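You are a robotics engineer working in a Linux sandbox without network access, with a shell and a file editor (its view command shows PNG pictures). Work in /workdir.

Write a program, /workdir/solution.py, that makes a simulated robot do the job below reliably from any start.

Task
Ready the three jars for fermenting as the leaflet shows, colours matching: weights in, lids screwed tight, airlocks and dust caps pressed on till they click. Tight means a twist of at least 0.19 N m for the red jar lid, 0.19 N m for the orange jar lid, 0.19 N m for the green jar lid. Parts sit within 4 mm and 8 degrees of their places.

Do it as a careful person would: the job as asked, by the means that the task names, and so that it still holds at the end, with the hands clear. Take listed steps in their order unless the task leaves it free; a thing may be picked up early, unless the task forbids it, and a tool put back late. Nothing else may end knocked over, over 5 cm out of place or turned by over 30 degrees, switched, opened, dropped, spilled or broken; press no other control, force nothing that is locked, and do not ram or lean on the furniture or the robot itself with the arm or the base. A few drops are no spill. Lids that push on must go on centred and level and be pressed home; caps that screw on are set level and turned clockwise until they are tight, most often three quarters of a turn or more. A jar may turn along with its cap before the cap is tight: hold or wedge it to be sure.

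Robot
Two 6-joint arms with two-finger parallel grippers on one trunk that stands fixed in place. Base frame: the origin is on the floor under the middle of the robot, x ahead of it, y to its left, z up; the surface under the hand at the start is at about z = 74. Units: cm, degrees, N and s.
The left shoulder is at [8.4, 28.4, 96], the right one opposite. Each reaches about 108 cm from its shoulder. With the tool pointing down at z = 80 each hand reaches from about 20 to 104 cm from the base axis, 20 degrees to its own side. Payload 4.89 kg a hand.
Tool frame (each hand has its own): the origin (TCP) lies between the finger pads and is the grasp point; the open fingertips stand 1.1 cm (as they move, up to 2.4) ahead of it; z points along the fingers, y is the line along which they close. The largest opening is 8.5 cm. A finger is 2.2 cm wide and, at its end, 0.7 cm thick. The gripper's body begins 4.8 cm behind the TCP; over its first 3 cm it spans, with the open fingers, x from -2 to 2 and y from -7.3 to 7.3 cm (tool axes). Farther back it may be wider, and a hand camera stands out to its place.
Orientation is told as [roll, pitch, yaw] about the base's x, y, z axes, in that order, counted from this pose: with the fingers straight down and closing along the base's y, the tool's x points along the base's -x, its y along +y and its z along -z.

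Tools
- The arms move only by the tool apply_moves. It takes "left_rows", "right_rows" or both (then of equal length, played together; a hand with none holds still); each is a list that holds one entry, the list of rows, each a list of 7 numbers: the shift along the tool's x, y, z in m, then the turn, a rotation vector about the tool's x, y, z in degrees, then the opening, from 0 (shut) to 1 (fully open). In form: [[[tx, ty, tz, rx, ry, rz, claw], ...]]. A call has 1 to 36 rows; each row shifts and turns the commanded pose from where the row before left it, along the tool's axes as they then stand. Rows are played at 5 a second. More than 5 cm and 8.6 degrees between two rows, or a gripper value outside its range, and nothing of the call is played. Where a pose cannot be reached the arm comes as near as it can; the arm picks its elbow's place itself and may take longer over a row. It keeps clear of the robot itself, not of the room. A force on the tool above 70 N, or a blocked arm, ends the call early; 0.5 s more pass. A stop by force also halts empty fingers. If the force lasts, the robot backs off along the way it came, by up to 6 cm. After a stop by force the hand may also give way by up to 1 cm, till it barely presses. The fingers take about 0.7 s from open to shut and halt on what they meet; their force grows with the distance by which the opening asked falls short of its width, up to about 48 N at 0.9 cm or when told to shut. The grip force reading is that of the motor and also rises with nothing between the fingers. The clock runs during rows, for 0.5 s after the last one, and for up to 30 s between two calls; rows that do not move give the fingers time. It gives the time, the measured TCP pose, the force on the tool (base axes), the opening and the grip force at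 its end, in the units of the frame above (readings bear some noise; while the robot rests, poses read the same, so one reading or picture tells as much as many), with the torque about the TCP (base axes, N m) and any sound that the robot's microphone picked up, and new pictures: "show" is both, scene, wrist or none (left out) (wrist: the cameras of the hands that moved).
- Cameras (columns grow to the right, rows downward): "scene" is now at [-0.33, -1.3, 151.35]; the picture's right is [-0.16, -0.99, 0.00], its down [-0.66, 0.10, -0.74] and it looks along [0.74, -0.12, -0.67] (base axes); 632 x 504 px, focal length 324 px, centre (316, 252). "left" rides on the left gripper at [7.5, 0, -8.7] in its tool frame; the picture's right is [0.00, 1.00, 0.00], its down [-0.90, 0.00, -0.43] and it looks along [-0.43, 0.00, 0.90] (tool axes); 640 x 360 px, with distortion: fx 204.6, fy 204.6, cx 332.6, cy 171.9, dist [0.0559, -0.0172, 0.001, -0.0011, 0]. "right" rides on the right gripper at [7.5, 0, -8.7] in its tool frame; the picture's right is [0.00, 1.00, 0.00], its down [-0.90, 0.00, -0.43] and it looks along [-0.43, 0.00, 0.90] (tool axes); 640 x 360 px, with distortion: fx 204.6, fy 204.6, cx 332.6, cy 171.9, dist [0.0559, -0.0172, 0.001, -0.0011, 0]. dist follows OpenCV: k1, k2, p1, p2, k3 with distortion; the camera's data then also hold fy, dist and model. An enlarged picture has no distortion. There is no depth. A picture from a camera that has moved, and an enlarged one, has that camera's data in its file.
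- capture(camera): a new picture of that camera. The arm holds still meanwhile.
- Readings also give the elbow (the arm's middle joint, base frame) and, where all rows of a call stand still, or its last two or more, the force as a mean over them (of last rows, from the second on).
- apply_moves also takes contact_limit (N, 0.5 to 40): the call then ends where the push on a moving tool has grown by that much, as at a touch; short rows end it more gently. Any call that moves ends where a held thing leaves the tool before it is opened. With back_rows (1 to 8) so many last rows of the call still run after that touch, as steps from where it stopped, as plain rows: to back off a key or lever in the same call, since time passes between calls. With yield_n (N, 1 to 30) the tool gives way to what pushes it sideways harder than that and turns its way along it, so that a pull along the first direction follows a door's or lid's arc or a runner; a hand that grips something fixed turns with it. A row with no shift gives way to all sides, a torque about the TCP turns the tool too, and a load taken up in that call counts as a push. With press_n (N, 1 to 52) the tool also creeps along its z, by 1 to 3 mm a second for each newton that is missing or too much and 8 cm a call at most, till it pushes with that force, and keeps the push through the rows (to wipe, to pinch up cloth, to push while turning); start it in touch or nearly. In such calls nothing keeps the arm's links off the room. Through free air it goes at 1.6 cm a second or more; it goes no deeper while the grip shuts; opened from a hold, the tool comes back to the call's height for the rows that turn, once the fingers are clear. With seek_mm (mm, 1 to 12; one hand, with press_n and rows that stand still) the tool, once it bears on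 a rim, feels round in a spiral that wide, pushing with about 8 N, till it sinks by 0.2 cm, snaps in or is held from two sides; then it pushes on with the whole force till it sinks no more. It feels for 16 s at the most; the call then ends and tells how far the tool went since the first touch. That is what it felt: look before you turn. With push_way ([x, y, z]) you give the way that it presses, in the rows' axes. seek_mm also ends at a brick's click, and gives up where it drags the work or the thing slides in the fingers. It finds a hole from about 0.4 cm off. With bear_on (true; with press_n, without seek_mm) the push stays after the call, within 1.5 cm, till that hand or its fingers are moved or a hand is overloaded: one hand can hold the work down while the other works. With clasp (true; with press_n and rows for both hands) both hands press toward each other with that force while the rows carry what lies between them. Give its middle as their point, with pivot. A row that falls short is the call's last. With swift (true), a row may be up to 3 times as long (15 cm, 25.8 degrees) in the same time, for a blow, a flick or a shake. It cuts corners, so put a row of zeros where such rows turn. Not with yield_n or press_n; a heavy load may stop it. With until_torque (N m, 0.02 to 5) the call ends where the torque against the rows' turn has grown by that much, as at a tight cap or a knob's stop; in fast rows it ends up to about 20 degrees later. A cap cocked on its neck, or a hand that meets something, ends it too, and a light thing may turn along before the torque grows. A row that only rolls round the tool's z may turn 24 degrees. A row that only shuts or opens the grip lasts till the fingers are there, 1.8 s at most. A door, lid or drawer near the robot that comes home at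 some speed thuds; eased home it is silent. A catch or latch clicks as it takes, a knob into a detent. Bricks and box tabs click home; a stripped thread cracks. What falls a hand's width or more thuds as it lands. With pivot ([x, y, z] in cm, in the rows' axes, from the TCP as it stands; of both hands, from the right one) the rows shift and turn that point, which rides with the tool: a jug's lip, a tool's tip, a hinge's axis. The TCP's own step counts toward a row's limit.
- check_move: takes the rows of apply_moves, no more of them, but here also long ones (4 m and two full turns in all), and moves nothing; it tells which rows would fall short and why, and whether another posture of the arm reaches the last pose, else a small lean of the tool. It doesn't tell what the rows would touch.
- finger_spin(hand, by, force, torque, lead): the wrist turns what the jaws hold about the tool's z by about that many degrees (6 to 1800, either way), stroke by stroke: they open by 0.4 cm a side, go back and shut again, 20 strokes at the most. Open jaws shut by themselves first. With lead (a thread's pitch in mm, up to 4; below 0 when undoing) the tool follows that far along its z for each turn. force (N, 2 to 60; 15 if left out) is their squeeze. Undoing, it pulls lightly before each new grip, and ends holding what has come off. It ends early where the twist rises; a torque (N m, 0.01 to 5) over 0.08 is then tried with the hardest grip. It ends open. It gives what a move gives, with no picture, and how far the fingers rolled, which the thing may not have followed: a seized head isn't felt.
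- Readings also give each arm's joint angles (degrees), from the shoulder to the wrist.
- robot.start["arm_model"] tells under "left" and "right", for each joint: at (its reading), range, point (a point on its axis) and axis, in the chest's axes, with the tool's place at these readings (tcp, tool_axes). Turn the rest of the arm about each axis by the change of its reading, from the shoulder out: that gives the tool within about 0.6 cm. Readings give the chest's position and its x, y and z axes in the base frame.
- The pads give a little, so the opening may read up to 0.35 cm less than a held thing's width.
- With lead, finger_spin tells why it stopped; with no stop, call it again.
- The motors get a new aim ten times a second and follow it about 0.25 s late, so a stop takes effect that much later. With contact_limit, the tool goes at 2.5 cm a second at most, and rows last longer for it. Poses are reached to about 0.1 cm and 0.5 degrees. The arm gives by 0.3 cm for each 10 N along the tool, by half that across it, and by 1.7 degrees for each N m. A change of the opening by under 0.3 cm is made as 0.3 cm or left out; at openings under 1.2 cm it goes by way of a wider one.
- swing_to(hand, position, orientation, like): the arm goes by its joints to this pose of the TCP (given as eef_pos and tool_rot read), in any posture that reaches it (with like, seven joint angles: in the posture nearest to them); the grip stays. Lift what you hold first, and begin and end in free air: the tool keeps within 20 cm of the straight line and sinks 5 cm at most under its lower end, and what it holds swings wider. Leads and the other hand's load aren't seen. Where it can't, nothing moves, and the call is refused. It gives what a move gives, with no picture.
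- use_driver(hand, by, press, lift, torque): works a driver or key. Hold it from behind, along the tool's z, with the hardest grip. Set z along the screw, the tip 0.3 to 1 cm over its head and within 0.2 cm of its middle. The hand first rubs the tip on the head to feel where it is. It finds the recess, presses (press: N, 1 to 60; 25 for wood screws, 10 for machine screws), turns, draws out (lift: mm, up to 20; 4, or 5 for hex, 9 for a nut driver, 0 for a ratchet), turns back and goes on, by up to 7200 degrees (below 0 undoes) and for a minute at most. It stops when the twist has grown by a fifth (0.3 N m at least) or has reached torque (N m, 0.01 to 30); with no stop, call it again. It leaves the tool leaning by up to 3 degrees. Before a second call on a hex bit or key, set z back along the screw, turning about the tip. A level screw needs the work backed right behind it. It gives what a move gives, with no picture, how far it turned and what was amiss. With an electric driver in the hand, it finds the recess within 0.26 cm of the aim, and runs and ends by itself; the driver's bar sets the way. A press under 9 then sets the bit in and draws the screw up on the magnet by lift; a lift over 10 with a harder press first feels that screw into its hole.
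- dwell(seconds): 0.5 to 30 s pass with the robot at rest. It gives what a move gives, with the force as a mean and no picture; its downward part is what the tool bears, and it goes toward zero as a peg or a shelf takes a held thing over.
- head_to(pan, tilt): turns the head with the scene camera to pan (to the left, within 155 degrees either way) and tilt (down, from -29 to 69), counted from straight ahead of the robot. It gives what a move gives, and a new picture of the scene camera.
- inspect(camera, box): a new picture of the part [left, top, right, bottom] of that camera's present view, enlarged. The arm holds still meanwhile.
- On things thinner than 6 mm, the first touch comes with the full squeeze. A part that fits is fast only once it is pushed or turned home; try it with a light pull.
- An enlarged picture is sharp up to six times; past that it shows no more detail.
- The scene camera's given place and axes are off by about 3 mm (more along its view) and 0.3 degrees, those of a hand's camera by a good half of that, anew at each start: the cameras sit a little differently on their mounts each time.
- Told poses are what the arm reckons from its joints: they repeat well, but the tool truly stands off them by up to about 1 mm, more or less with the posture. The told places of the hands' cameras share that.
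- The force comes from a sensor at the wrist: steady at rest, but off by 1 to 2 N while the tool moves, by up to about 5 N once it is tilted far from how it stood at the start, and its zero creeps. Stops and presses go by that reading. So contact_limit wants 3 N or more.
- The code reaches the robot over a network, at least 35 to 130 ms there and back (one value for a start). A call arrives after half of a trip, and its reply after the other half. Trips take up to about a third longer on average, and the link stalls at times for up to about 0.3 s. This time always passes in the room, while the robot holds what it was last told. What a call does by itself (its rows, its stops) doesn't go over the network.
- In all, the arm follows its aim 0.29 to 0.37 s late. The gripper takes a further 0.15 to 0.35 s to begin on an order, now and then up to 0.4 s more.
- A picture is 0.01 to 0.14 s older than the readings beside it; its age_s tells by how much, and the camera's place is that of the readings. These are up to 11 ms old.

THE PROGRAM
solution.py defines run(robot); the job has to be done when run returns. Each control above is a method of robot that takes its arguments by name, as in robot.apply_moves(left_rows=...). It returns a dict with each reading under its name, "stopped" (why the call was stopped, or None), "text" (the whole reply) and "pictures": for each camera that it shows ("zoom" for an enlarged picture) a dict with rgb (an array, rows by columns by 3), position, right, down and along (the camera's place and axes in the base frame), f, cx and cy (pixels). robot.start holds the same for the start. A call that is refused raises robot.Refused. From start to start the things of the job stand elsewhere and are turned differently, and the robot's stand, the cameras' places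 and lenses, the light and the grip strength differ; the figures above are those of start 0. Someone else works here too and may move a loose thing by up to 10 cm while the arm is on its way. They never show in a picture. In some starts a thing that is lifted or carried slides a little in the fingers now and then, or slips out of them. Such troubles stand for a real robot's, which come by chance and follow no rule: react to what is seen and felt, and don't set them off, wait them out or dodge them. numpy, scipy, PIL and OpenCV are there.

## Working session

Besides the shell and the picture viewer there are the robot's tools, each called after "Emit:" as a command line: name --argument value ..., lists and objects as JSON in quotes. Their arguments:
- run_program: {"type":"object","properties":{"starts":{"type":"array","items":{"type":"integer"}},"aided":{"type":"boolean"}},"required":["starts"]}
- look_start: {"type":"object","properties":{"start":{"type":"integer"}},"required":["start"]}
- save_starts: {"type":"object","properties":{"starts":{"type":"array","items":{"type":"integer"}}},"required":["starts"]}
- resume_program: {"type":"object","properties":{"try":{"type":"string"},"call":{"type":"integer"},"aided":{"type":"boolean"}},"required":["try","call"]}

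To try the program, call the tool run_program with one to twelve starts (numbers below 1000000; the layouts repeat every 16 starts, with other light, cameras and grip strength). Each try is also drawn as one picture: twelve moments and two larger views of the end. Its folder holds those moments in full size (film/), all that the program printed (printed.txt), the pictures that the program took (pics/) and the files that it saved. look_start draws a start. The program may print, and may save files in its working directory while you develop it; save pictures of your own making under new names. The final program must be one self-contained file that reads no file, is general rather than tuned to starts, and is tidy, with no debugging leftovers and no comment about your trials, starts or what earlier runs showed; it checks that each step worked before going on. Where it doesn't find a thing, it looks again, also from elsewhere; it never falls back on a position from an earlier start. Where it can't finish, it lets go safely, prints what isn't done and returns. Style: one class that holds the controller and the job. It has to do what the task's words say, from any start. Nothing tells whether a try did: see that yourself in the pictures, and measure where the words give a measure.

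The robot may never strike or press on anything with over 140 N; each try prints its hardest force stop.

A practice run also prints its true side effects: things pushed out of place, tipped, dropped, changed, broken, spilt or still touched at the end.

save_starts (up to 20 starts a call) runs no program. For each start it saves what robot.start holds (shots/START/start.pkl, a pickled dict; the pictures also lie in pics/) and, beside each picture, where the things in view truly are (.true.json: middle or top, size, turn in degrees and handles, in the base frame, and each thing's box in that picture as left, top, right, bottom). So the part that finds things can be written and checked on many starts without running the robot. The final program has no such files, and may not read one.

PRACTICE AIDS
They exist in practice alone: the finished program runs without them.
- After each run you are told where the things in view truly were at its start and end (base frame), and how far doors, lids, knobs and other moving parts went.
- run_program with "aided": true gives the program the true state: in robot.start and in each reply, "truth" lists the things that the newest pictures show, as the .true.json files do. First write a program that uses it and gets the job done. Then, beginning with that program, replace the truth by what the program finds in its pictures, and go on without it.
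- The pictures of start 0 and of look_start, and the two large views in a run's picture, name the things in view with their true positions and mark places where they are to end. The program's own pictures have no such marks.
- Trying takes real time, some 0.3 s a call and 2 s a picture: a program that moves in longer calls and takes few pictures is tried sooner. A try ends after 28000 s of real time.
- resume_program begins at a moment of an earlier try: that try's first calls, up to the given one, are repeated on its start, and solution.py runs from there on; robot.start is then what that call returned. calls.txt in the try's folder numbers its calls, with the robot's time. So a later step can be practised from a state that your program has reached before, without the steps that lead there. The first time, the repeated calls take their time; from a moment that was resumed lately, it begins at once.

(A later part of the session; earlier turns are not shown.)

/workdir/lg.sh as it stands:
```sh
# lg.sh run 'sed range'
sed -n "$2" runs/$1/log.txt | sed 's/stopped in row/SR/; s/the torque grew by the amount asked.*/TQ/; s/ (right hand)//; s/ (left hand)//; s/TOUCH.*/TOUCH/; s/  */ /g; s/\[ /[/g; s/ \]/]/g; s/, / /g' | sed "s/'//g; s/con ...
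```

Emit:
run_program --starts '[44,45,46,47,48,49,50,51,52,53,54,55]' --aided true

```text
start 44: the program ran to its end; ended at 712 s after 359 calls; force stops 0; side effects: none; picture: runs/020_start44/film.png
truly, at the start (base frame, cm): jar holder middle [87.0, -15.0, 75.4], turned -90.0 degrees; radish jar middle [74.1, 3.4, 79.2], turned 61.0 degrees; pickling weight middle [66.9, -5.3, 75.1], turned 100.0 degrees; carrot jar middle [85.3, 3.0, 79.2], turned 104.0 degrees; pickling weight middle [94.8, 2.9, 75.1], turned 2.0 degrees; bean jar middle [74.8, 13.1, 79.2], turned 149.0 degrees; pickling weight middle [84.1, 21.6, 75.1], turned 96.0 degrees; red jar lid middle [79.2, -44.2, 74.9], turned -110.0 degrees; red airlock middle [72.4, -32.9, 75.6], turned 178.0 degrees; red dust cap middle [98.7, -10.8, 74.7], turned -12.0 degrees; orange jar lid middle [74.7, -19.9, 74.9], turned 164.0 degrees; orange airlock middle [97.8, -46.9, 75.6], turned -155.0 degrees; orange dust cap middle [96.6, -22.5, 74.7], turned -65.0 degrees; green jar lid middle [66.3, -23.3, 74.9], turned -172.0 degrees; green airlock middle [69.3, -43.3, 75.6], turned -16.0 degrees; green dust cap middle [73.9, -8.1, 74.7], turned 104.0 degrees
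truly, at the end (base frame, cm): jar holder middle [87.1, -15.0, 75.4], turned -90.0 degrees; radish jar middle [87.1, -6.4, 80.0], turned -17.0 degrees; pickling weight middle [87.3, -23.3, 83.5], turned 81.0 degrees; carrot jar middle [87.3, -14.9, 80.0], turned -165.0 degrees; pickling weight middle [87.1, -6.3, 83.5], turned -121.0 degrees; bean jar middle [87.2, -23.3, 80.0], turned 85.0 degrees; pickling weight middle [87.3, -14.9, 83.5], turned 84.0 degrees; red jar lid middle [87.1, -6.4, 85.0], turned -83.0 degrees; red airlock middle [87.1, -6.4, 88.5], turned 173.0 degrees; red dust cap middle [87.1, -6.4, 91.7], turned -42.0 degrees; orange jar lid middle [87.3, -14.9, 85.0], turned 112.0 degrees; orange airlock middle [87.3, -14.9, 88.5], turned 179.0 degrees; orange dust cap middle [87.3, -14.9, 91.7], turned -140.0 degrees; green jar lid middle [87.2, -23.3, 85.0], turned 41.0 degrees; green airlock middle [87.2, -23.3, 88.5], turned -180.0 degrees; green dust cap middle [87.2, -23.3, 91.7], turned 104.0 degrees
real 921s cpu 19s mishaps 0 slips 0 {'red': 'jwlac', 'orange': 'jwlac', 'green': 'jwlac'}

start 45: the program ran to its end; ended at 687 s after 351 calls; force stops 0; side effects: none; picture: runs/020_start45/film.png
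truly, at the start (base frame, cm): jar holder middle [87.0, -15.0, 75.4], turned -90.0 degrees; radish jar middle [94.8, 16.1, 79.2], turned 21.0 degrees; pickling weight middle [71.7, -2.9, 75.1], turned -136.0 degrees; carrot jar middle [72.3, 20.4, 79.2], turned -8.0 degrees; pickling weight middle [82.3, 5.8, 75.1], turned -87.0 degrees; bean jar middle [85.9, 14.6, 79.2], turned -124.0 degrees; pickling weight middle [74.0, 32.2, 75.1], turned 16.0 degrees; red jar lid middle [90.3, -57.1, 74.9], turned -5.0 degrees; red airlock middle [105.8, -53.9, 75.6], turned 169.0 degrees; red dust cap middle [67.7, -32.2, 74.7], turned 180.0 degrees; orange jar lid middle [75.7, -30.6, 74.9], turned 119.0 degrees; orange airlock middle [70.3, -41.0, 75.6], turned 84.0 degrees; orange dust cap middle [77.1, -16.3, 74.7], turned 75.0 degrees; green jar lid middle [82.3, -45.3, 74.9], turned -27.0 degrees; green airlock middle [96.4, -18.1, 75.6], turned -44.0 degrees; green dust cap middle [68.7, -10.9, 74.7], turned 159.0 degrees
truly, at the end (base frame, cm): jar holder middle [87.1, -15.0, 75.4], turned -90.0 degrees; radish jar middle [87.3, -6.7, 80.0], turned -162.0 degrees; pickling weight middle [87.2, -23.5, 83.5], turned 152.0 degrees; carrot jar middle [87.2, -14.9, 80.0], turned -20.0 degrees; pickling weight middle [87.3, -14.8, 83.5], turned -99.0 degrees; bean jar middle [87.2, -23.5, 80.0], turned -163.0 degrees; pickling weight middle [87.3, -6.6, 83.5], turned 163.0 degrees; red jar lid middle [87.3, -6.7, 85.0], turned -41.0 degrees; red airlock middle [87.3, -6.7, 88.5], turned -179.0 degrees; red dust cap middle [87.3, -6.7, 91.7], turned 60.0 degrees; orange jar lid middle [87.2, -14.9, 85.0], turned 70.0 degrees; orange airlock middle [87.2, -14.9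, 88.5], turned 179.0 degrees; orange dust cap middle [87.2, -14.9, 91.7], turned 45.0 degrees; green jar lid middle [87.2, -23.5, 85.0], turned 118.0 degrees; green airlock middle [87.2, -23.5, 88.5], turned -172.0 degrees; green dust cap middle [87.2, -23.5, 91.7], turned 158.0 degrees
real 917s cpu 19s mishaps 1 slips 0 {'red': 'jwlac', 'orange': 'jwlac', 'green': 'jwlac'}

start 46: the program ran to its end; ended at 620 s after 339 calls; force stops 0; side effects: none; picture: runs/020_start46/film.png
truly, at the start (base frame, cm): jar holder middle [88.6, -24.0, 75.4], turned -89.0 degrees; radish jar middle [73.6, 10.5, 79.2], turned 37.0 degrees; pickling weight middle [97.8, -35.4, 75.1], turned -64.0 degrees; carrot jar middle [84.3, 2.6, 79.2], turned -136.0 degrees; pickling weight middle [66.9, -9.6, 75.1], turned -75.0 degrees; bean jar middle [76.7, -14.9, 79.2], turned -19.0 degrees; pickling weight middle [93.5, -2.2, 75.1], turned -93.0 degrees; red jar lid middle [67.1, -73.7, 74.9], turned 93.0 degrees; red airlock middle [82.1, -61.3, 75.6], turned -175.0 degrees; red dust cap middle [98.9, -12.0, 74.7], turned 82.0 degrees; orange jar lid middle [82.0, -52.4, 74.9], turned 109.0 degrees; orange airlock middle [67.7, -50.9, 75.6], turned 134.0 degrees; orange dust cap middle [69.4, -38.0, 74.7], turned 127.0 degrees; green jar lid middle [72.1, -63.6, 74.9], turned 1.0 degrees; green airlock middle [68.2, -23.7, 75.6], turned 170.0 degrees; green dust cap middle [68.1, -30.2, 74.7], turned 60.0 degrees
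truly, at the end (base frame, cm): jar holder middle [88.8, -24.0, 75.4], turned -90.0 degrees; radish jar middle [88.9, -15.4, 80.0], turned -31.0 degrees; carrot jar middle [89.0, -23.8, 80.0], turned -172.0 degrees; pickling weight middle [89.0, -32.3, 83.5], turned -82.0 degrees; bean jar middle [89.0, -32.3, 80.0], turned -26.0 degrees; pickling weight middle [89.0, -23.8, 83.5], turned -113.0 degrees; red jar lid middle [88.9, -15.4, 85.0], turned 57.0 degrees; red airlock middle [88.9, -15.4, 88.5], turned -179.0 degrees; red dust cap middle [88.9, -15.4, 91.7], turned -53.0 degrees; orange jar lid middle [89.0, -23.8, 85.0], turned 20.0 degrees; orange airlock middle [89.0, -23.8, 88.5], turned 179.0 degrees; orange dust cap middle [89.0, -23.8, 91.7], turned 83.0 degrees; green jar lid middle [89.0, -32.3, 85.0], turned -137.0 degrees; green airlock middle [89.0, -32.3, 88.5], turned -180.0 degrees; green dust cap middle [89.0, -32.3, 91.7], turned 90.0 degrees
real 811s cpu 16s mishaps 0 slips 0 {'red': 'jwlac', 'orange': 'jwlac', 'green': 'jwlac'}

start 47: the program ran to its end; ended at 732 s after 350 calls; force stops 0; side effects: none; picture: runs/020_start47/film.png
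truly, at the start (base frame, cm): jar holder middle [87.0, 5.0, 75.4], turned -90.0 degrees; radish jar middle [82.5, 24.4, 79.2], turned 129.0 degrees; pickling weight middle [68.2, 33.2, 75.1], turned 17.0 degrees; carrot jar middle [92.7, 33.8, 79.2], turned -39.0 degrees; pickling weight middle [71.8, 13.1, 75.1], turned -44.0 degrees; bean jar middle [96.3, 17.6, 79.2], turned -180.0 degrees; pickling weight middle [75.4, 34.1, 75.1], turned 146.0 degrees; red jar lid middle [78.0, -27.9, 74.9], turned -27.0 degrees; red airlock middle [72.7, -15.2, 75.6], turned -124.0 degrees; red dust cap middle [71.2, 21.3, 74.7], turned 2.0 degrees; orange jar lid middle [78.0, -0.4, 74.9], turned -174.0 degrees; orange airlock middle [95.5, -5.9, 75.6], turned -57.0 degrees; orange dust cap middle [72.0, -36.2, 74.7], turned -141.0 degrees; green jar lid middle [68.0, -24.3, 74.9], turned 14.0 degrees; green airlock middle [79.0, -40.1, 75.6], turned -87.0 degrees; green dust cap middle [69.1, 0.7, 74.7], turned -3.0 degrees
truly, at the end (base frame, cm): jar holder middle [86.2, 5.0, 75.4], turned -90.0 degrees; radish jar middle [86.4, 13.5, 80.0], turned 113.0 degrees; pickling weight middle [86.4, 13.5, 83.5], turned 1.0 degrees; carrot jar middle [86.3, 4.9, 80.0], turned -175.0 degrees; pickling weight middle [86.3, -3.3, 83.5], turned -151.0 degrees; bean jar middle [86.2, -3.4, 80.0], turned 88.0 degrees; pickling weight middle [86.5, 5.0, 83.5], turned 174.0 degrees; red jar lid middle [86.4, 13.5, 85.0], turned -52.0 degrees; red airlock middle [86.4, 13.5, 88.5], turned 180.0 degrees; red dust cap middle [86.4, 13.5, 91.7], turned 62.0 degrees; orange jar lid middle [86.3, 4.9, 85.0], turned 131.0 degrees; orange airlock middle [86.3, 4.9, 88.5], turned -171.0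 degrees; orange dust cap middle [86.3, 4.9, 91.7], turned 84.0 degrees; green jar lid middle [86.2, -3.4, 85.0], turned -177.0 degrees; green airlock middle [86.2, -3.4, 88.5], turned 180.0 degrees; green dust cap middle [86.2, -3.4, 91.7], turned -3.0 degrees
real 911s cpu 23s mishaps 0 slips 0 {'red': 'jwlac', 'orange': 'jwlac', 'green': 'jwlac'}

start 48: the program ran to its end; ended at 710 s after 372 calls; force stops 0; side effects: none; picture: runs/020_start48/film.png
truly, at the start (base frame, cm): jar holder middle [80.0, -9.7, 75.4], turned 6.0 degrees; radish jar middle [105.0, 14.6, 79.2], turned -58.0 degrees; pickling weight middle [70.2, 7.5, 75.1], turned -159.0 degrees; carrot jar middle [83.2, 24.8, 79.2], turned -118.0 degrees; pickling weight middle [91.8, 12.2, 75.1], turned -121.0 degrees; bean jar middle [68.3, 18.0, 79.2], turned 80.0 degrees; pickling weight middle [69.8, 31.4, 75.1], turned -76.0 degrees; red jar lid middle [71.0, -54.6, 74.9], turned 180.0 degrees; red airlock middle [74.7, -23.5, 75.6], turned 126.0 degrees; red dust cap middle [101.2, 6.1, 74.7], turned -79.0 degrees; orange jar lid middle [74.5, -42.5, 74.9], turned -17.0 degrees; orange airlock middle [89.3, -59.1, 75.6], turned -64.0 degrees; orange dust cap middle [86.6, 1.4, 74.7], turned 50.0 degrees; green jar lid middle [67.6, -33.1, 74.9], turned 126.0 degrees; green airlock middle [93.0, -22.0, 75.6], turned -109.0 degrees; green dust cap middle [76.9, -31.8, 74.7], turned -9.0 degrees
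truly, at the end (base frame, cm): jar holder middle [80.1, -9.7, 75.4], turned 6.0 degrees; radish jar middle [71.8, -10.4, 80.0], turned -70.0 degrees; pickling weight middle [71.8, -10.4, 83.5], turned 144.0 degrees; carrot jar middle [80.3, -9.5, 80.0], turned -42.0 degrees; pickling weight middle [88.7, -8.7, 83.5], turned 138.0 degrees; bean jar middle [88.7, -8.7, 80.0], turned 69.0 degrees; pickling weight middle [80.4, -9.5, 83.5], turned -135.0 degrees; red jar lid middle [71.8, -10.4, 85.0], turned 25.0 degrees; red airlock middle [71.8, -10.4, 88.5], turned 180.0 degrees; red dust cap middle [71.8, -10.4, 91.7], turned -63.0 degrees; orange jar lid middle [80.3, -9.5, 85.0], turned -116.0 degrees; orange airlock middle [80.3, -9.5, 88.5], turned -136.0 degrees; orange dust cap middle [80.3, -9.5, 91.7], turned 80.0 degrees; green jar lid middle [88.7, -8.7, 85.0], turned -83.0 degrees; green airlock middle [88.7, -8.7, 88.5], turned -180.0 degrees; green dust cap middle [88.7, -8.7, 91.7], turned -9.0 degrees
real 925s cpu 16s mishaps 0 slips 0 {'red': 'jwlac', 'orange': 'jwlac', 'green': 'jwlac'}

start 49: the program ran to its end; ended at 742 s after 386 calls; force stops 0; side effects: none; picture: runs/020_start49/film.png
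truly, at the start (base frame, cm): jar holder middle [86.8, -10.7, 75.4], turned -92.0 degrees; radish jar middle [74.9, 28.3, 79.2], turned -21.0 degrees; pickling weight middle [80.8, 11.6, 75.1], turned 167.0 degrees; carrot jar middle [84.2, 41.2, 79.2], turned 0.0 degrees; pickling weight middle [98.1, -1.8, 75.1], turned 79.0 degrees; bean jar middle [75.5, -9.7, 79.2], turned -163.0 degrees; pickling weight middle [98.2, 6.0, 75.1], turned -2.0 degrees; red jar lid middle [98.5, -39.7, 74.9], turned -157.0 degrees; red airlock middle [73.8, -33.0, 75.6], turned -70.0 degrees; red dust cap middle [71.6, -1.2, 74.7], turned -143.0 degrees; orange jar lid middle [99.2, -11.6, 74.9], turned -67.0 degrees; orange airlock middle [82.3, -54.2, 75.6], turned -179.0 degrees; orange dust cap middle [82.8, -37.1, 74.7], turned 63.0 degrees; green jar lid middle [68.2, -21.5, 74.9], turned -41.0 degrees; green airlock middle [75.5, -56.8, 75.6], turned -73.0 degrees; green dust cap middle [78.4, 1.4, 74.7], turned -169.0 degrees
truly, at the end (base frame, cm): jar holder middle [85.5, -11.1, 75.4], turned -92.0 degrees; radish jar middle [85.7, -2.7, 80.0], turned -42.0 degrees; pickling weight middle [85.5, -19.5, 83.5], turned 103.0 degrees; carrot jar middle [85.6, -11.0, 80.0], turned -104.0 degrees; pickling weight middle [85.8, -2.6, 83.5], turned -17.0 degrees; bean jar middle [85.3, -19.6, 80.0], turned 133.0 degrees; pickling weight middle [85.7, -11.0, 83.5], turned 0.0 degrees; red jar lid middle [85.7, -2.7, 85.0], turned 149.0 degrees; red airlock middle [85.7, -2.7, 88.5], turned -180.0 degrees; red dust cap middle [85.7, -2.7, 91.7], turned -143.0 degrees; orange jar lid middle [85.6, -11.0, 85.0], turned -163.0 degrees; orange airlock middle [85.6, -11.0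, 88.5], turned -180.0 degrees; orange dust cap middle [85.6, -11.0, 91.7], turned 3.0 degrees; green jar lid middle [85.3, -19.6, 85.0], turned 128.0 degrees; green airlock middle [85.3, -19.6, 88.5], turned 180.0 degrees; green dust cap middle [85.3, -19.6, 91.7], turned 176.0 degrees
real 967s cpu 19s mishaps 0 slips 0 {'red': 'jwlac', 'orange': 'jwlac', 'green': 'jwlac'}

start 50: the program ran to its end; ended at 743 s after 372 calls; force stops 0; side effects: none; picture: runs/020_start50/film.png
truly, at the start (base frame, cm): jar holder middle [86.0, -11.0, 75.4], turned -88.0 degrees; radish jar middle [90.5, 37.1, 79.2], turned -107.0 degrees; pickling weight middle [95.7, 9.6, 75.1], turned 44.0 degrees; carrot jar middle [93.0, 20.3, 79.2], turned -133.0 degrees; pickling weight middle [69.1, 13.1, 75.1], turned -27.0 degrees; bean jar middle [83.6, 21.4, 79.2], turned 116.0 degrees; pickling weight middle [71.3, 24.0, 75.1], turned 47.0 degrees; red jar lid middle [67.5, -45.0, 74.9], turned 40.0 degrees; red airlock middle [95.4, -7.1, 75.6], turned -121.0 degrees; red dust cap middle [65.6, -14.2, 74.7], turned 175.0 degrees; orange jar lid middle [80.8, -32.0, 74.9], turned -115.0 degrees; orange airlock middle [71.8, -36.0, 75.6], turned -179.0 degrees; orange dust cap middle [73.2, -11.3, 74.7], turned -173.0 degrees; green jar lid middle [86.4, -54.8, 74.9], turned -68.0 degrees; green airlock middle [99.9, -45.3, 75.6], turned 156.0 degrees; green dust cap middle [76.2, 4.0, 74.7], turned 131.0 degrees
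truly, at the end (base frame, cm): jar holder middle [86.2, -10.9, 75.4], turned -89.0 degrees; radish jar middle [86.1, -2.3, 80.0], turned -112.0 degrees; pickling weight middle [86.4, -10.8, 83.5], turned -10.0 degrees; carrot jar middle [86.3, -10.8, 80.0], turned 143.0 degrees; pickling weight middle [86.6, -19.3, 83.5], turned -87.0 degrees; bean jar middle [86.5, -19.3, 80.0], turned 26.0 degrees; pickling weight middle [86.2, -2.2, 83.5], turned -98.0 degrees; red jar lid middle [86.1, -2.3, 85.0], turned 68.0 degrees; red airlock middle [86.1, -2.3, 88.5], turned -171.0 degrees; red dust cap middle [86.1, -2.3, 91.7], turned 175.0 degrees; orange jar lid middle [86.3, -10.8, 85.0], turned -177.0 degrees; orange airlock middle [86.3, -10.8, 88.5], turned 175.0 degrees; orange dust cap middle [86.3, -10.8, 91.7], turned 126.0 degrees; green jar lid middle [86.5, -19.3, 85.0], turned 76.0 degrees; green airlock middle [86.5, -19.3, 88.5], turned -166.0 degrees; green dust cap middle [86.5, -19.3, 91.7], turned 131.0 degrees
real 927s cpu 21s mishaps 1 slips 0 {'red': 'jwlac', 'orange': 'jwlac', 'green': 'jwlac'}

start 51: the program ran to its end; ended at 590 s after 304 calls; force stops 0; side effects: none; picture: runs/020_start51/film.png
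truly, at the start (base frame, cm): jar holder middle [86.7, -19.6, 75.4], turned -85.0 degrees; radish jar middle [105.6, 12.5, 79.2], turned 159.0 degrees; pickling weight middle [65.1, -23.8, 75.1], turned 93.0 degrees; carrot jar middle [89.8, 22.4, 79.2], turned -71.0 degrees; pickling weight middle [63.8, -10.2, 75.1], turned -179.0 degrees; bean jar middle [74.2, -20.7, 79.2], turned -44.0 degrees; pickling weight middle [82.5, 7.7, 75.1], turned -165.0 degrees; red jar lid middle [82.0, -55.8, 74.9], turned -15.0 degrees; red airlock middle [73.2, -64.8, 75.6], turned -25.0 degrees; red dust cap middle [75.5, 11.4, 74.7], turned -94.0 degrees; orange jar lid middle [95.6, -68.3, 74.9], turned -22.0 degrees; orange airlock middle [80.6, -30.6, 75.6], turned -121.0 degrees; orange dust cap middle [78.1, -36.7, 74.7], turned -1.0 degrees; green jar lid middle [98.1, -40.4, 74.9], turned -171.0 degrees; green airlock middle [97.5, -27.8, 75.6], turned -78.0 degrees; green dust cap middle [65.8, -36.7, 74.7], turned 157.0 degrees
truly, at the end (base frame, cm): jar holder middle [86.8, -19.6, 75.4], turned -85.0 degrees; radish jar middle [86.2, -11.0, 80.0], turned 93.0 degrees; pickling weight middle [87.5, -27.9, 83.5], turned 74.0 degrees; carrot jar middle [87.0, -19.4, 80.0], turned -132.0 degrees; pickling weight middle [87.0, -19.5, 83.5], turned 166.0 degrees; bean jar middle [87.5, -27.9, 80.0], turned -62.0 degrees; pickling weight middle [86.2, -11.0, 83.5], turned 174.0 degrees; red jar lid middle [86.2, -11.0, 85.0], turned -56.0 degrees; red airlock middle [86.2, -11.0, 88.5], turned 179.0 degrees; red dust cap middle [86.2, -11.0, 91.7], turned -139.0 degrees; orange jar lid middle [87.0, -19.4, 85.0], turned -150.0 degrees; orange airlock middle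 [87.0, -19.4, 88.5], turned -168.0 degrees; orange dust cap middle [87.0, -19.4, 91.7], turned -1.0 degrees; green jar lid middle [87.5, -27.9, 85.0], turned 42.0 degrees; green airlock middle [87.5, -27.9, 88.5], turned 174.0 degrees; green dust cap middle [87.5, -27.9, 91.7], turned 157.0 degrees
real 776s cpu 14s mishaps 0 slips 0 {'red': 'jwlac', 'orange': 'jwlac', 'green': 'jwlac'}

start 52: the program ran to its end; ended at 667 s after 341 calls; force stops 0; side effects: none; picture: runs/020_start52/film.png
truly, at the start (base frame, cm): jar holder middle [87.8, -12.9, 75.4], turned 102.0 degrees; radish jar middle [87.0, 10.5, 79.2], turned 140.0 degrees; pickling weight middle [70.2, -11.0, 75.1], turned -144.0 degrees; carrot jar middle [93.6, 33.5, 79.2], turned 8.0 degrees; pickling weight middle [68.1, 2.1, 75.1], turned 22.0 degrees; bean jar middle [77.8, 30.1, 79.2], turned 74.0 degrees; pickling weight middle [69.1, 20.9, 75.1], turned -96.0 degrees; red jar lid middle [71.4, -48.3, 74.9], turned 122.0 degrees; red airlock middle [99.3, -41.7, 75.6], turned -133.0 degrees; red dust cap middle [70.4, -17.9, 74.7], turned 167.0 degrees; orange jar lid middle [70.2, -35.2, 74.9], turned -35.0 degrees; orange airlock middle [91.9, -58.2, 75.6], turned 145.0 degrees; orange dust cap middle [66.9, -27.1, 74.7], turned -88.0 degrees; green jar lid middle [82.5, -54.1, 74.9], turned 102.0 degrees; green airlock middle [96.6, -49.6, 75.6], turned -14.0 degrees; green dust cap middle [81.3, -35.0, 74.7], turned 2.0 degrees
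truly, at the end (base frame, cm): jar holder middle [87.8, -12.8, 75.4], turned 101.0 degrees; radish jar middle [89.6, -21.2, 80.0], turned 49.0 degrees; pickling weight middle [86.3, -4.3, 83.5], turned 79.0 degrees; carrot jar middle [87.9, -12.7, 80.0], turned -58.0 degrees; pickling weight middle [89.6, -21.1, 83.5], turned -84.0 degrees; bean jar middle [86.3, -4.3, 80.0], turned 12.0 degrees; pickling weight middle [88.1, -12.7, 83.5], turned -134.0 degrees; red jar lid middle [89.6, -21.2, 85.0], turned -69.0 degrees; red airlock middle [89.6, -21.2, 88.5], turned -180.0 degrees; red dust cap middle [89.6, -21.2, 91.7], turned 91.0 degrees; orange jar lid middle [87.9, -12.7, 85.0], turned -156.0 degrees; orange airlock middle [87.9, -12.7, 88.5], turned -180.0 degrees; orange dust cap middle [87.9, -12.7, 91.7], turned 167.0 degrees; green jar lid middle [86.3, -4.3, 85.0], turned 77.0 degrees; green airlock middle [86.3, -4.3, 88.5], turned -171.0 degrees; green dust cap middle [86.3, -4.3, 91.7], turned -118.0 degrees
real 869s cpu 16s mishaps 1 slips 0 {'red': 'jwlac', 'orange': 'jwlac', 'green': 'jwlac'}

start 53: the program ran to its end; ended at 686 s after 361 calls; force stops 0; side effects: none; picture: runs/020_start53/film.png
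truly, at the start (base frame, cm): jar holder middle [86.3, -16.3, 75.4], turned -89.0 degrees; radish jar middle [70.2, -10.4, 79.2], turned -38.0 degrees; pickling weight middle [97.6, -2.9, 75.1], turned 13.0 degrees; carrot jar middle [69.2, 3.6, 79.2], turned -105.0 degrees; pickling weight middle [82.8, 11.2, 75.1], turned -138.0 degrees; bean jar middle [75.6, 23.7, 79.2], turned -176.0 degrees; pickling weight middle [91.6, 25.7, 75.1], turned 135.0 degrees; red jar lid middle [97.8, -39.9, 74.9], turned 64.0 degrees; red airlock middle [76.6, -52.8, 75.6], turned 147.0 degrees; red dust cap middle [73.7, -21.5, 74.7], turned 29.0 degrees; orange jar lid middle [68.0, -44.0, 74.9], turned -42.0 degrees; orange airlock middle [99.4, -49.8, 75.6], turned 115.0 degrees; orange dust cap middle [66.4, -21.1, 74.7], turned 39.0 degrees; green jar lid middle [82.0, -39.2, 74.9], turned -94.0 degrees; green airlock middle [71.9, -30.3, 75.6], turned -78.0 degrees; green dust cap middle [95.8, -27.6, 74.7], turned 158.0 degrees
truly, at the end (base frame, cm): jar holder middle [86.5, -16.3, 75.4], turned -89.0 degrees; radish jar middle [86.5, -7.8, 80.0], turned 16.0 degrees; pickling weight middle [86.5, -7.8, 83.5], turned -6.0 degrees; carrot jar middle [86.6, -16.3, 80.0], turned -123.0 degrees; pickling weight middle [86.8, -24.7, 83.5], turned -149.0 degrees; bean jar middle [86.7, -24.6, 80.0], turned 65.0 degrees; pickling weight middle [86.5, -16.4, 83.5], turned 113.0 degrees; red jar lid middle [86.5, -7.8, 85.0], turned 90.0 degrees; red airlock middle [86.5, -7.8, 88.5], turned -180.0 degrees; red dust cap middle [86.5, -7.8, 91.7], turned -91.0 degrees; orange jar lid middle [86.6, -16.3, 85.0], turned -105.0 degrees; orange airlock middle [86.6, -16.3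, 88.5], turned -180.0 degrees; orange dust cap middle [86.6, -16.3, 91.7], turned 9.0 degrees; green jar lid middle [86.7, -24.6, 85.0], turned 124.0 degrees; green airlock middle [86.7, -24.6, 88.5], turned 180.0 degrees; green dust cap middle [86.7, -24.6, 91.7], turned 128.0 degrees
real 900s cpu 18s mishaps 0 slips 0 {'red': 'jwlac', 'orange': 'jwlac', 'green': 'jwlac'}

start 54: the program ran to its end; ended at 743 s after 367 calls; force stops 0; side effects: none; picture: runs/020_start54/film.png
truly, at the start (base frame, cm): jar holder middle [91.6, -5.1, 75.4], turned -92.0 degrees; radish jar middle [94.7, 28.4, 79.2], turned -12.0 degrees; pickling weight middle [81.4, 20.3, 75.1], turned -7.0 degrees; carrot jar middle [94.0, 18.5, 79.2], turned -9.0 degrees; pickling weight middle [67.7, 38.0, 75.1], turned -167.0 degrees; bean jar middle [76.6, 12.7, 79.2], turned 144.0 degrees; pickling weight middle [73.0, 27.5, 75.1], turned 41.0 degrees; red jar lid middle [77.6, -10.7, 74.9], turned 152.0 degrees; red airlock middle [82.3, -35.5, 75.6], turned 95.0 degrees; red dust cap middle [86.3, 13.5, 74.7], turned 138.0 degrees; orange jar lid middle [74.2, -39.0, 74.9], turned -105.0 degrees; orange airlock middle [74.3, -50.9, 75.6], turned 156.0 degrees; orange dust cap middle [70.1, -1.5, 74.7], turned 96.0 degrees; green jar lid middle [83.5, -51.1, 74.9], turned 95.0 degrees; green airlock middle [96.9, -37.8, 75.6], turned 73.0 degrees; green dust cap middle [82.6, -1.5, 74.7], turned -90.0 degrees
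truly, at the end (base frame, cm): jar holder middle [86.7, -5.2, 75.4], turned -86.0 degrees; radish jar middle [86.0, 3.1, 80.0], turned 109.0 degrees; pickling weight middle [86.8, -5.1, 83.5], turned -152.0 degrees; carrot jar middle [86.7, -5.1, 80.0], turned -78.0 degrees; pickling weight middle [86.0, 3.1, 83.5], turned -91.0 degrees; bean jar middle [87.4, -13.6, 80.0], turned 125.0 degrees; pickling weight middle [87.4, -13.6, 83.5], turned -5.0 degrees; red jar lid middle [86.0, 3.1, 85.0], turned 114.0 degrees; red airlock middle [86.0, 3.1, 88.5], turned 180.0 degrees; red dust cap middle [86.0, 3.1, 91.7], turned -177.0 degrees; orange jar lid middle [86.7, -5.1, 85.0], turned -62.0 degrees; orange airlock middle [86.7, -5.1, 88.5], turned -174.0 degrees; orange dust cap middle [86.7, -5.1, 91.7], turned 96.0 degrees; green jar lid middle [87.4, -13.6, 85.0], turned -47.0 degrees; green airlock middle [87.4, -13.6, 88.5], turned -169.0 degrees; green dust cap middle [87.4, -13.6, 91.7], turned -164.0 degrees
real 920s cpu 23s mishaps 1 slips 0 {'red': 'jwlac', 'orange': 'jwlac', 'green': 'jwlac'}

start 55: the program ran to its end; ended at 603 s after 326 calls; force stops 0; side effects: none; picture: runs/020_start55/film.png
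truly, at the start (base frame, cm): jar holder middle [90.2, -7.0, 75.4], turned 89.0 degrees; radish jar middle [87.1, 44.3, 79.2], turned 86.0 degrees; pickling weight middle [79.4, -8.9, 75.1], turned -88.0 degrees; carrot jar middle [76.7, 22.7, 79.2], turned 179.0 degrees; pickling weight middle [77.3, -1.5, 75.1], turned 7.0 degrees; bean jar middle [73.5, 13.7, 79.2], turned -136.0 degrees; pickling weight middle [77.3, 4.8, 75.1], turned 6.0 degrees; red jar lid middle [70.3, -47.4, 74.9], turned 32.0 degrees; red airlock middle [96.0, -27.0, 75.6], turned 79.0 degrees; red dust cap middle [69.2, -26.3, 74.7], turned -29.0 degrees; orange jar lid middle [78.3, -25.5, 74.9], turned 143.0 degrees; orange airlock middle [82.9, -48.9, 75.6], turned 93.0 degrees; orange dust cap middle [69.5, -8.8, 74.7], turned -145.0 degrees; green jar lid middle [101.4, -42.7, 74.9], turned 82.0 degrees; green airlock middle [69.2, -34.4, 75.6], turned -172.0 degrees; green dust cap middle [86.4, 17.6, 74.7], turned -121.0 degrees
truly, at the end (base frame, cm): jar holder middle [86.7, -5.1, 75.4], turned 95.0 degrees; radish jar middle [87.5, -13.6, 80.0], turned -34.0 degrees; pickling weight middle [86.9, -4.9, 83.5], turned 133.0 degrees; carrot jar middle [86.8, -4.9, 80.0], turned 101.0 degrees; pickling weight middle [87.4, -13.6, 83.5], turned -128.0 degrees; bean jar middle [86.2, 3.3, 80.0], turned -97.0 degrees; pickling weight middle [86.2, 3.2, 83.5], turned 60.0 degrees; red jar lid middle [87.5, -13.6, 85.0], turned -159.0 degrees; red airlock middle [95.9, -26.9, 75.6], turned 13.0 degrees; red dust cap middle [69.2, -26.3, 74.7], turned -29.0 degrees; orange jar lid middle [86.8, -4.9, 85.0], turned 177.0 degrees; orange airlock middle [86.8, -4.9, 88.5], turned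 -165.0 degrees; orange dust cap middle [69.5, -8.8, 74.7], turned -145.0 degrees; green jar lid middle [86.2, 3.3, 85.0], turned 53.0 degrees; green airlock middle [86.2, 3.3, 88.5], turned 180.0 degrees; green dust cap middle [86.4, 17.6, 74.7], turned -121.0 degrees
Giving up: the fingers met something beside the red airlock. Not done: red cap, orange cap, green ca
real 739s cpu 19s mishaps 14 slips 0 {'red': 'jwl', 'orange': 'jwla', 'green': 'jwla'}
```

```bash
cd /workdir; n=$(grep -n "TAKE red airlock" runs/020_start55/log.txt | head -1 | cut -d: -f1); ./lg.sh 020_start55 "$n,$((n+30))p" 170; grep "TAKE red airlock\|^cam" runs/020_start55/log.txt | cut -c1-200; grep "find_seated.*weight" runs/020_start46/log.txt | cut -c1-150
```

```text
TAKE red airlock [95.8 -27.02 75.6] right [95.89 -25.28 76.69 103.09 -30.] open 4.1 cost 24.5 direct True
 #261 t518.5 travel r n25 [95.86 -25.3 80.9 -256.95 -29.9] F [-0.4 -0.6 -0.5] M [0.09 -0.07 0.01] w 4.05 0.1 
 fit114 z57 refind red airlock q0.83 d[0.18 -0.04 0.03] err [-0.02 -0.05 0.03] tilt 90.0/90 
 fit115 z57 refind red airlock q0.82 d[0. 0.07 0.03] err [-0.02 -0.05 0.03] tilt 90.0/90 
 #263 t519.5 glide r n1 [96.09 -25.27 79.91 -256. -30.1] F [-0.2 -0.1 -0.2] M [0.06 -0.05 0.0] w 4.05 0.0 
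 #264 t521.5 glide r n8 [96.04 -25.37 77.68 -255.8 -30.] F [0.0 -0.7 -0.2] M [0.13 0.0 -0.03] w 4.05 0.0 {cl: 5} SR 7: TOUCH
 #265 t522.9 glide r n4 [96.07 -25.36 81.97 -255.8 -29.9] F [-0.2 -0.6 -1.2] M [0.06 -0.07 -0.02] w 4.05 0.1 
PRINT Trying again: the fingers met something beside the red airlock.
ADVANCE airlock call 265
TAKE red airlock [95.98 -27.05 75.6] right [96.04 -25.31 76.69 104.22 -30.] open 4.1 cost 19.6 direct True
 #266 t524.7 travel r n5 [96.07 -25.25 80.9 -255.8 -30.] F [-0.2 -0.6 -0.2] M [0.12 -0.06 0.01] w 4.05 0.1 
 fit116 z58 refind red airlock q0.80 d[0.08 -0.03 0.01] err [0.06 -0.09 0.01] tilt 90.0/90 
 fit117 z58 refind red airlock q0.80 d[-0.1 0.07 0.01] err [0.06 -0.09 0.01] tilt 90.0/90 
 #268 t525.7 glide r n1 [95.99 -25.35 79.92 -251.75 -30.2] F [0.3 -0.4 -0.4] M [0.08 0.01 -0.04] w 4.05 0.0 
 #269 t527.7 glide r n8 [95.96 -25.37 77.89 -251.7 -30.2] F [-0.2 -0.3 -0.4] M [0.06 -0.03 -0.02] w 4.05 0.1 {cl: 5} SR 7: TOUCH
 #270 t529.1 glide r n4 [96.06 -25.39 82.09 -252.25 -30.] F [0.5 -0.7 -0.5] M [0.12 0.04 -0.05] w 4.05 0.0 
PRINT Trying again: the fingers met something beside the red airlock.
ADVANCE airlock call 270
TAKE red airlock [96.06 -27.09 75.6] right [96.01 -25.35 76.69 108. -30.] open 4.1 cost 18.6 direct True
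 #271 t530.9 travel r n5 [95.95 -25.39 80.89 -251.8 -30.2] F [-0.1 -0.2 -0.2] M [0.06 -0.03 -0.01] w 4.05 0.0 
 fit118 z59 refind red airlock q0.80 d[-0.03 -0. 0.02] err [0.03 -0.09 0.02] tilt 90.0/90 
 fit119 z59 refind red airlock q0.81 d[-0.03 -0. 0.02] err [0.03 -0.09 0.02] tilt 90.0/90 
 #273 t531.9 glide r n1 [95.94 -25.36 79.91 -250.75 -29.5] F [0.4 -0.3 -0.5] M [0.07 0.01 -0.03] w 4.05 0.1 
 #274 t534.0 glide r n8 [95.93 -25.33 77.82 -250.8 -30.] F [0.0 -0.8 -0.3] M [0.12 0.0 -0.01] w 4.05 0.1 {cl: 5} SR 8: TOUCH
 #275 t535.5 glide r n4 [95.91 -25.34 82.11 -250.8 -30.2] F [-0.6 -0.7 -0.6] M [0.13 -0.12 0.01] w 4.05 0.0 
PRINT Trying again: the fingers met something beside the red airlock.
ADVANCE airlock call 275
TAKE red airlock [96.03 -27.09 75.6] right [95.94 -25.35 76.69 109.36 -30.] open 4.1 cost 19.1 direct True
 #276 t537.3 travel r n5 [95.91 -25.35 80.87 -250.3 -30.2] F [-0.1 -0.6 -0.6] M [0.1 -0.04 0.0] w 4.05 0.1 
 fit120 z60 refind red airlock q0.81 d[-0.02 0.03 0.02] err [0.02 -0.06 0.02] tilt 90.0/90 
 fit121 z60 refind red airlock q0.81 d[-0.02 0.03 0.02] err [0.02 -0.06 0.02] tilt 90.0/90 
cam {'scene': array([0.74, 0.13, 0.  ]), 'left': array([-0.09,  0.01,  0.18]), 'right': array([-0.  ,  0.07,  0.04])} missing []
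TAKE red airlock [ 95.8  -27.02  75.6 ] right [ 95.89 -25.28  76.69 103.09 -30.  ] open 4.1 cost 24.5 direct True
TAKE red airlock [ 95.98 -27.05  75.6 ] right [ 96.04 -25.31  76.69 104.22 -30.  ] open 4.1 cost 19.6 direct True
TAKE red airlock [ 96.06 -27.09  75.6 ] right [ 96.01 -25.35  76.69 108.   -30.  ] open 4.1 cost 18.6 direct True
TAKE red airlock [ 96.03 -27.09  75.6 ] right [ 95.94 -25.35  76.69 109.36 -30.  ] open 4.1 cost 19.1 direct True
TAKE red airlock [ 96.02 -27.06  75.6 ] right [ 95.87 -25.33  76.69 111.14 -30.  ] open 4.1 cost 19.7 direct True
TAKE red airlock [ 96.06 -27.05  75.6 ] right [ 95.88 -25.32  76.69 112.07 -30.  ] open 4.1 cost 19.0 direct True
TAKE red airlock [ 96.04 -27.05  75.6 ] right [ 95.82 -25.33  76.69 113.58 -30.  ] open 4.1 cost 19.4 direct True
TAKE red airlock [ 96.03 -27.04  75.6 ] right [ 95.77 -25.32  76.69 114.81 -30.  ] open 4.1 cost 19.7 direct True
TAKE red airlock [ 96.04 -27.01  75.6 ] right [ 95.72 -25.3   76.69 116.89 -30.  ] open 4.1 cost 19.6 direct True
TAKE red airlock [ 96.01 -27.01  75.6 ] right [ 95.63 -25.31  76.69 118.62 -30.  ] open 4.1 cost 20.4 direct True
TAKE red airlock [ 96.01 -27.01  75.6 ] right [ 95.59 -25.32  76.69 120.1  -30.  ] open 4.1 cost 20.3 direct True
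TAKE red airlock [ 95.99 -26.98  75.6 ] right [ 95.53 -25.3   76.69 121.68 -30.  ] open 4.1 cost 20.7 direct True
TAKE red airlock [ 95.97 -26.97  75.6 ] right [ 95.44 -25.31  76.69 123.93 -30.  ] open 4.1 cost 21.3 direct True
  fit44 z24 find_seated first weight q0.88 d[ 0.02  0.02 -0.07] err [0.03 0.14 0.13] tilt 0.0/0 
  fit60 z31 find_seated second weight q0.88 d[ 0.08 -0.02 -0.07] err [0.02 0.1  0.13] tilt 0.0/0 
  fit76 z38 find_seated third weight q0.88 d[ 0.13 -0.08 -0.08] err [0.1  0.11 0.12] tilt 0.0/0 
```

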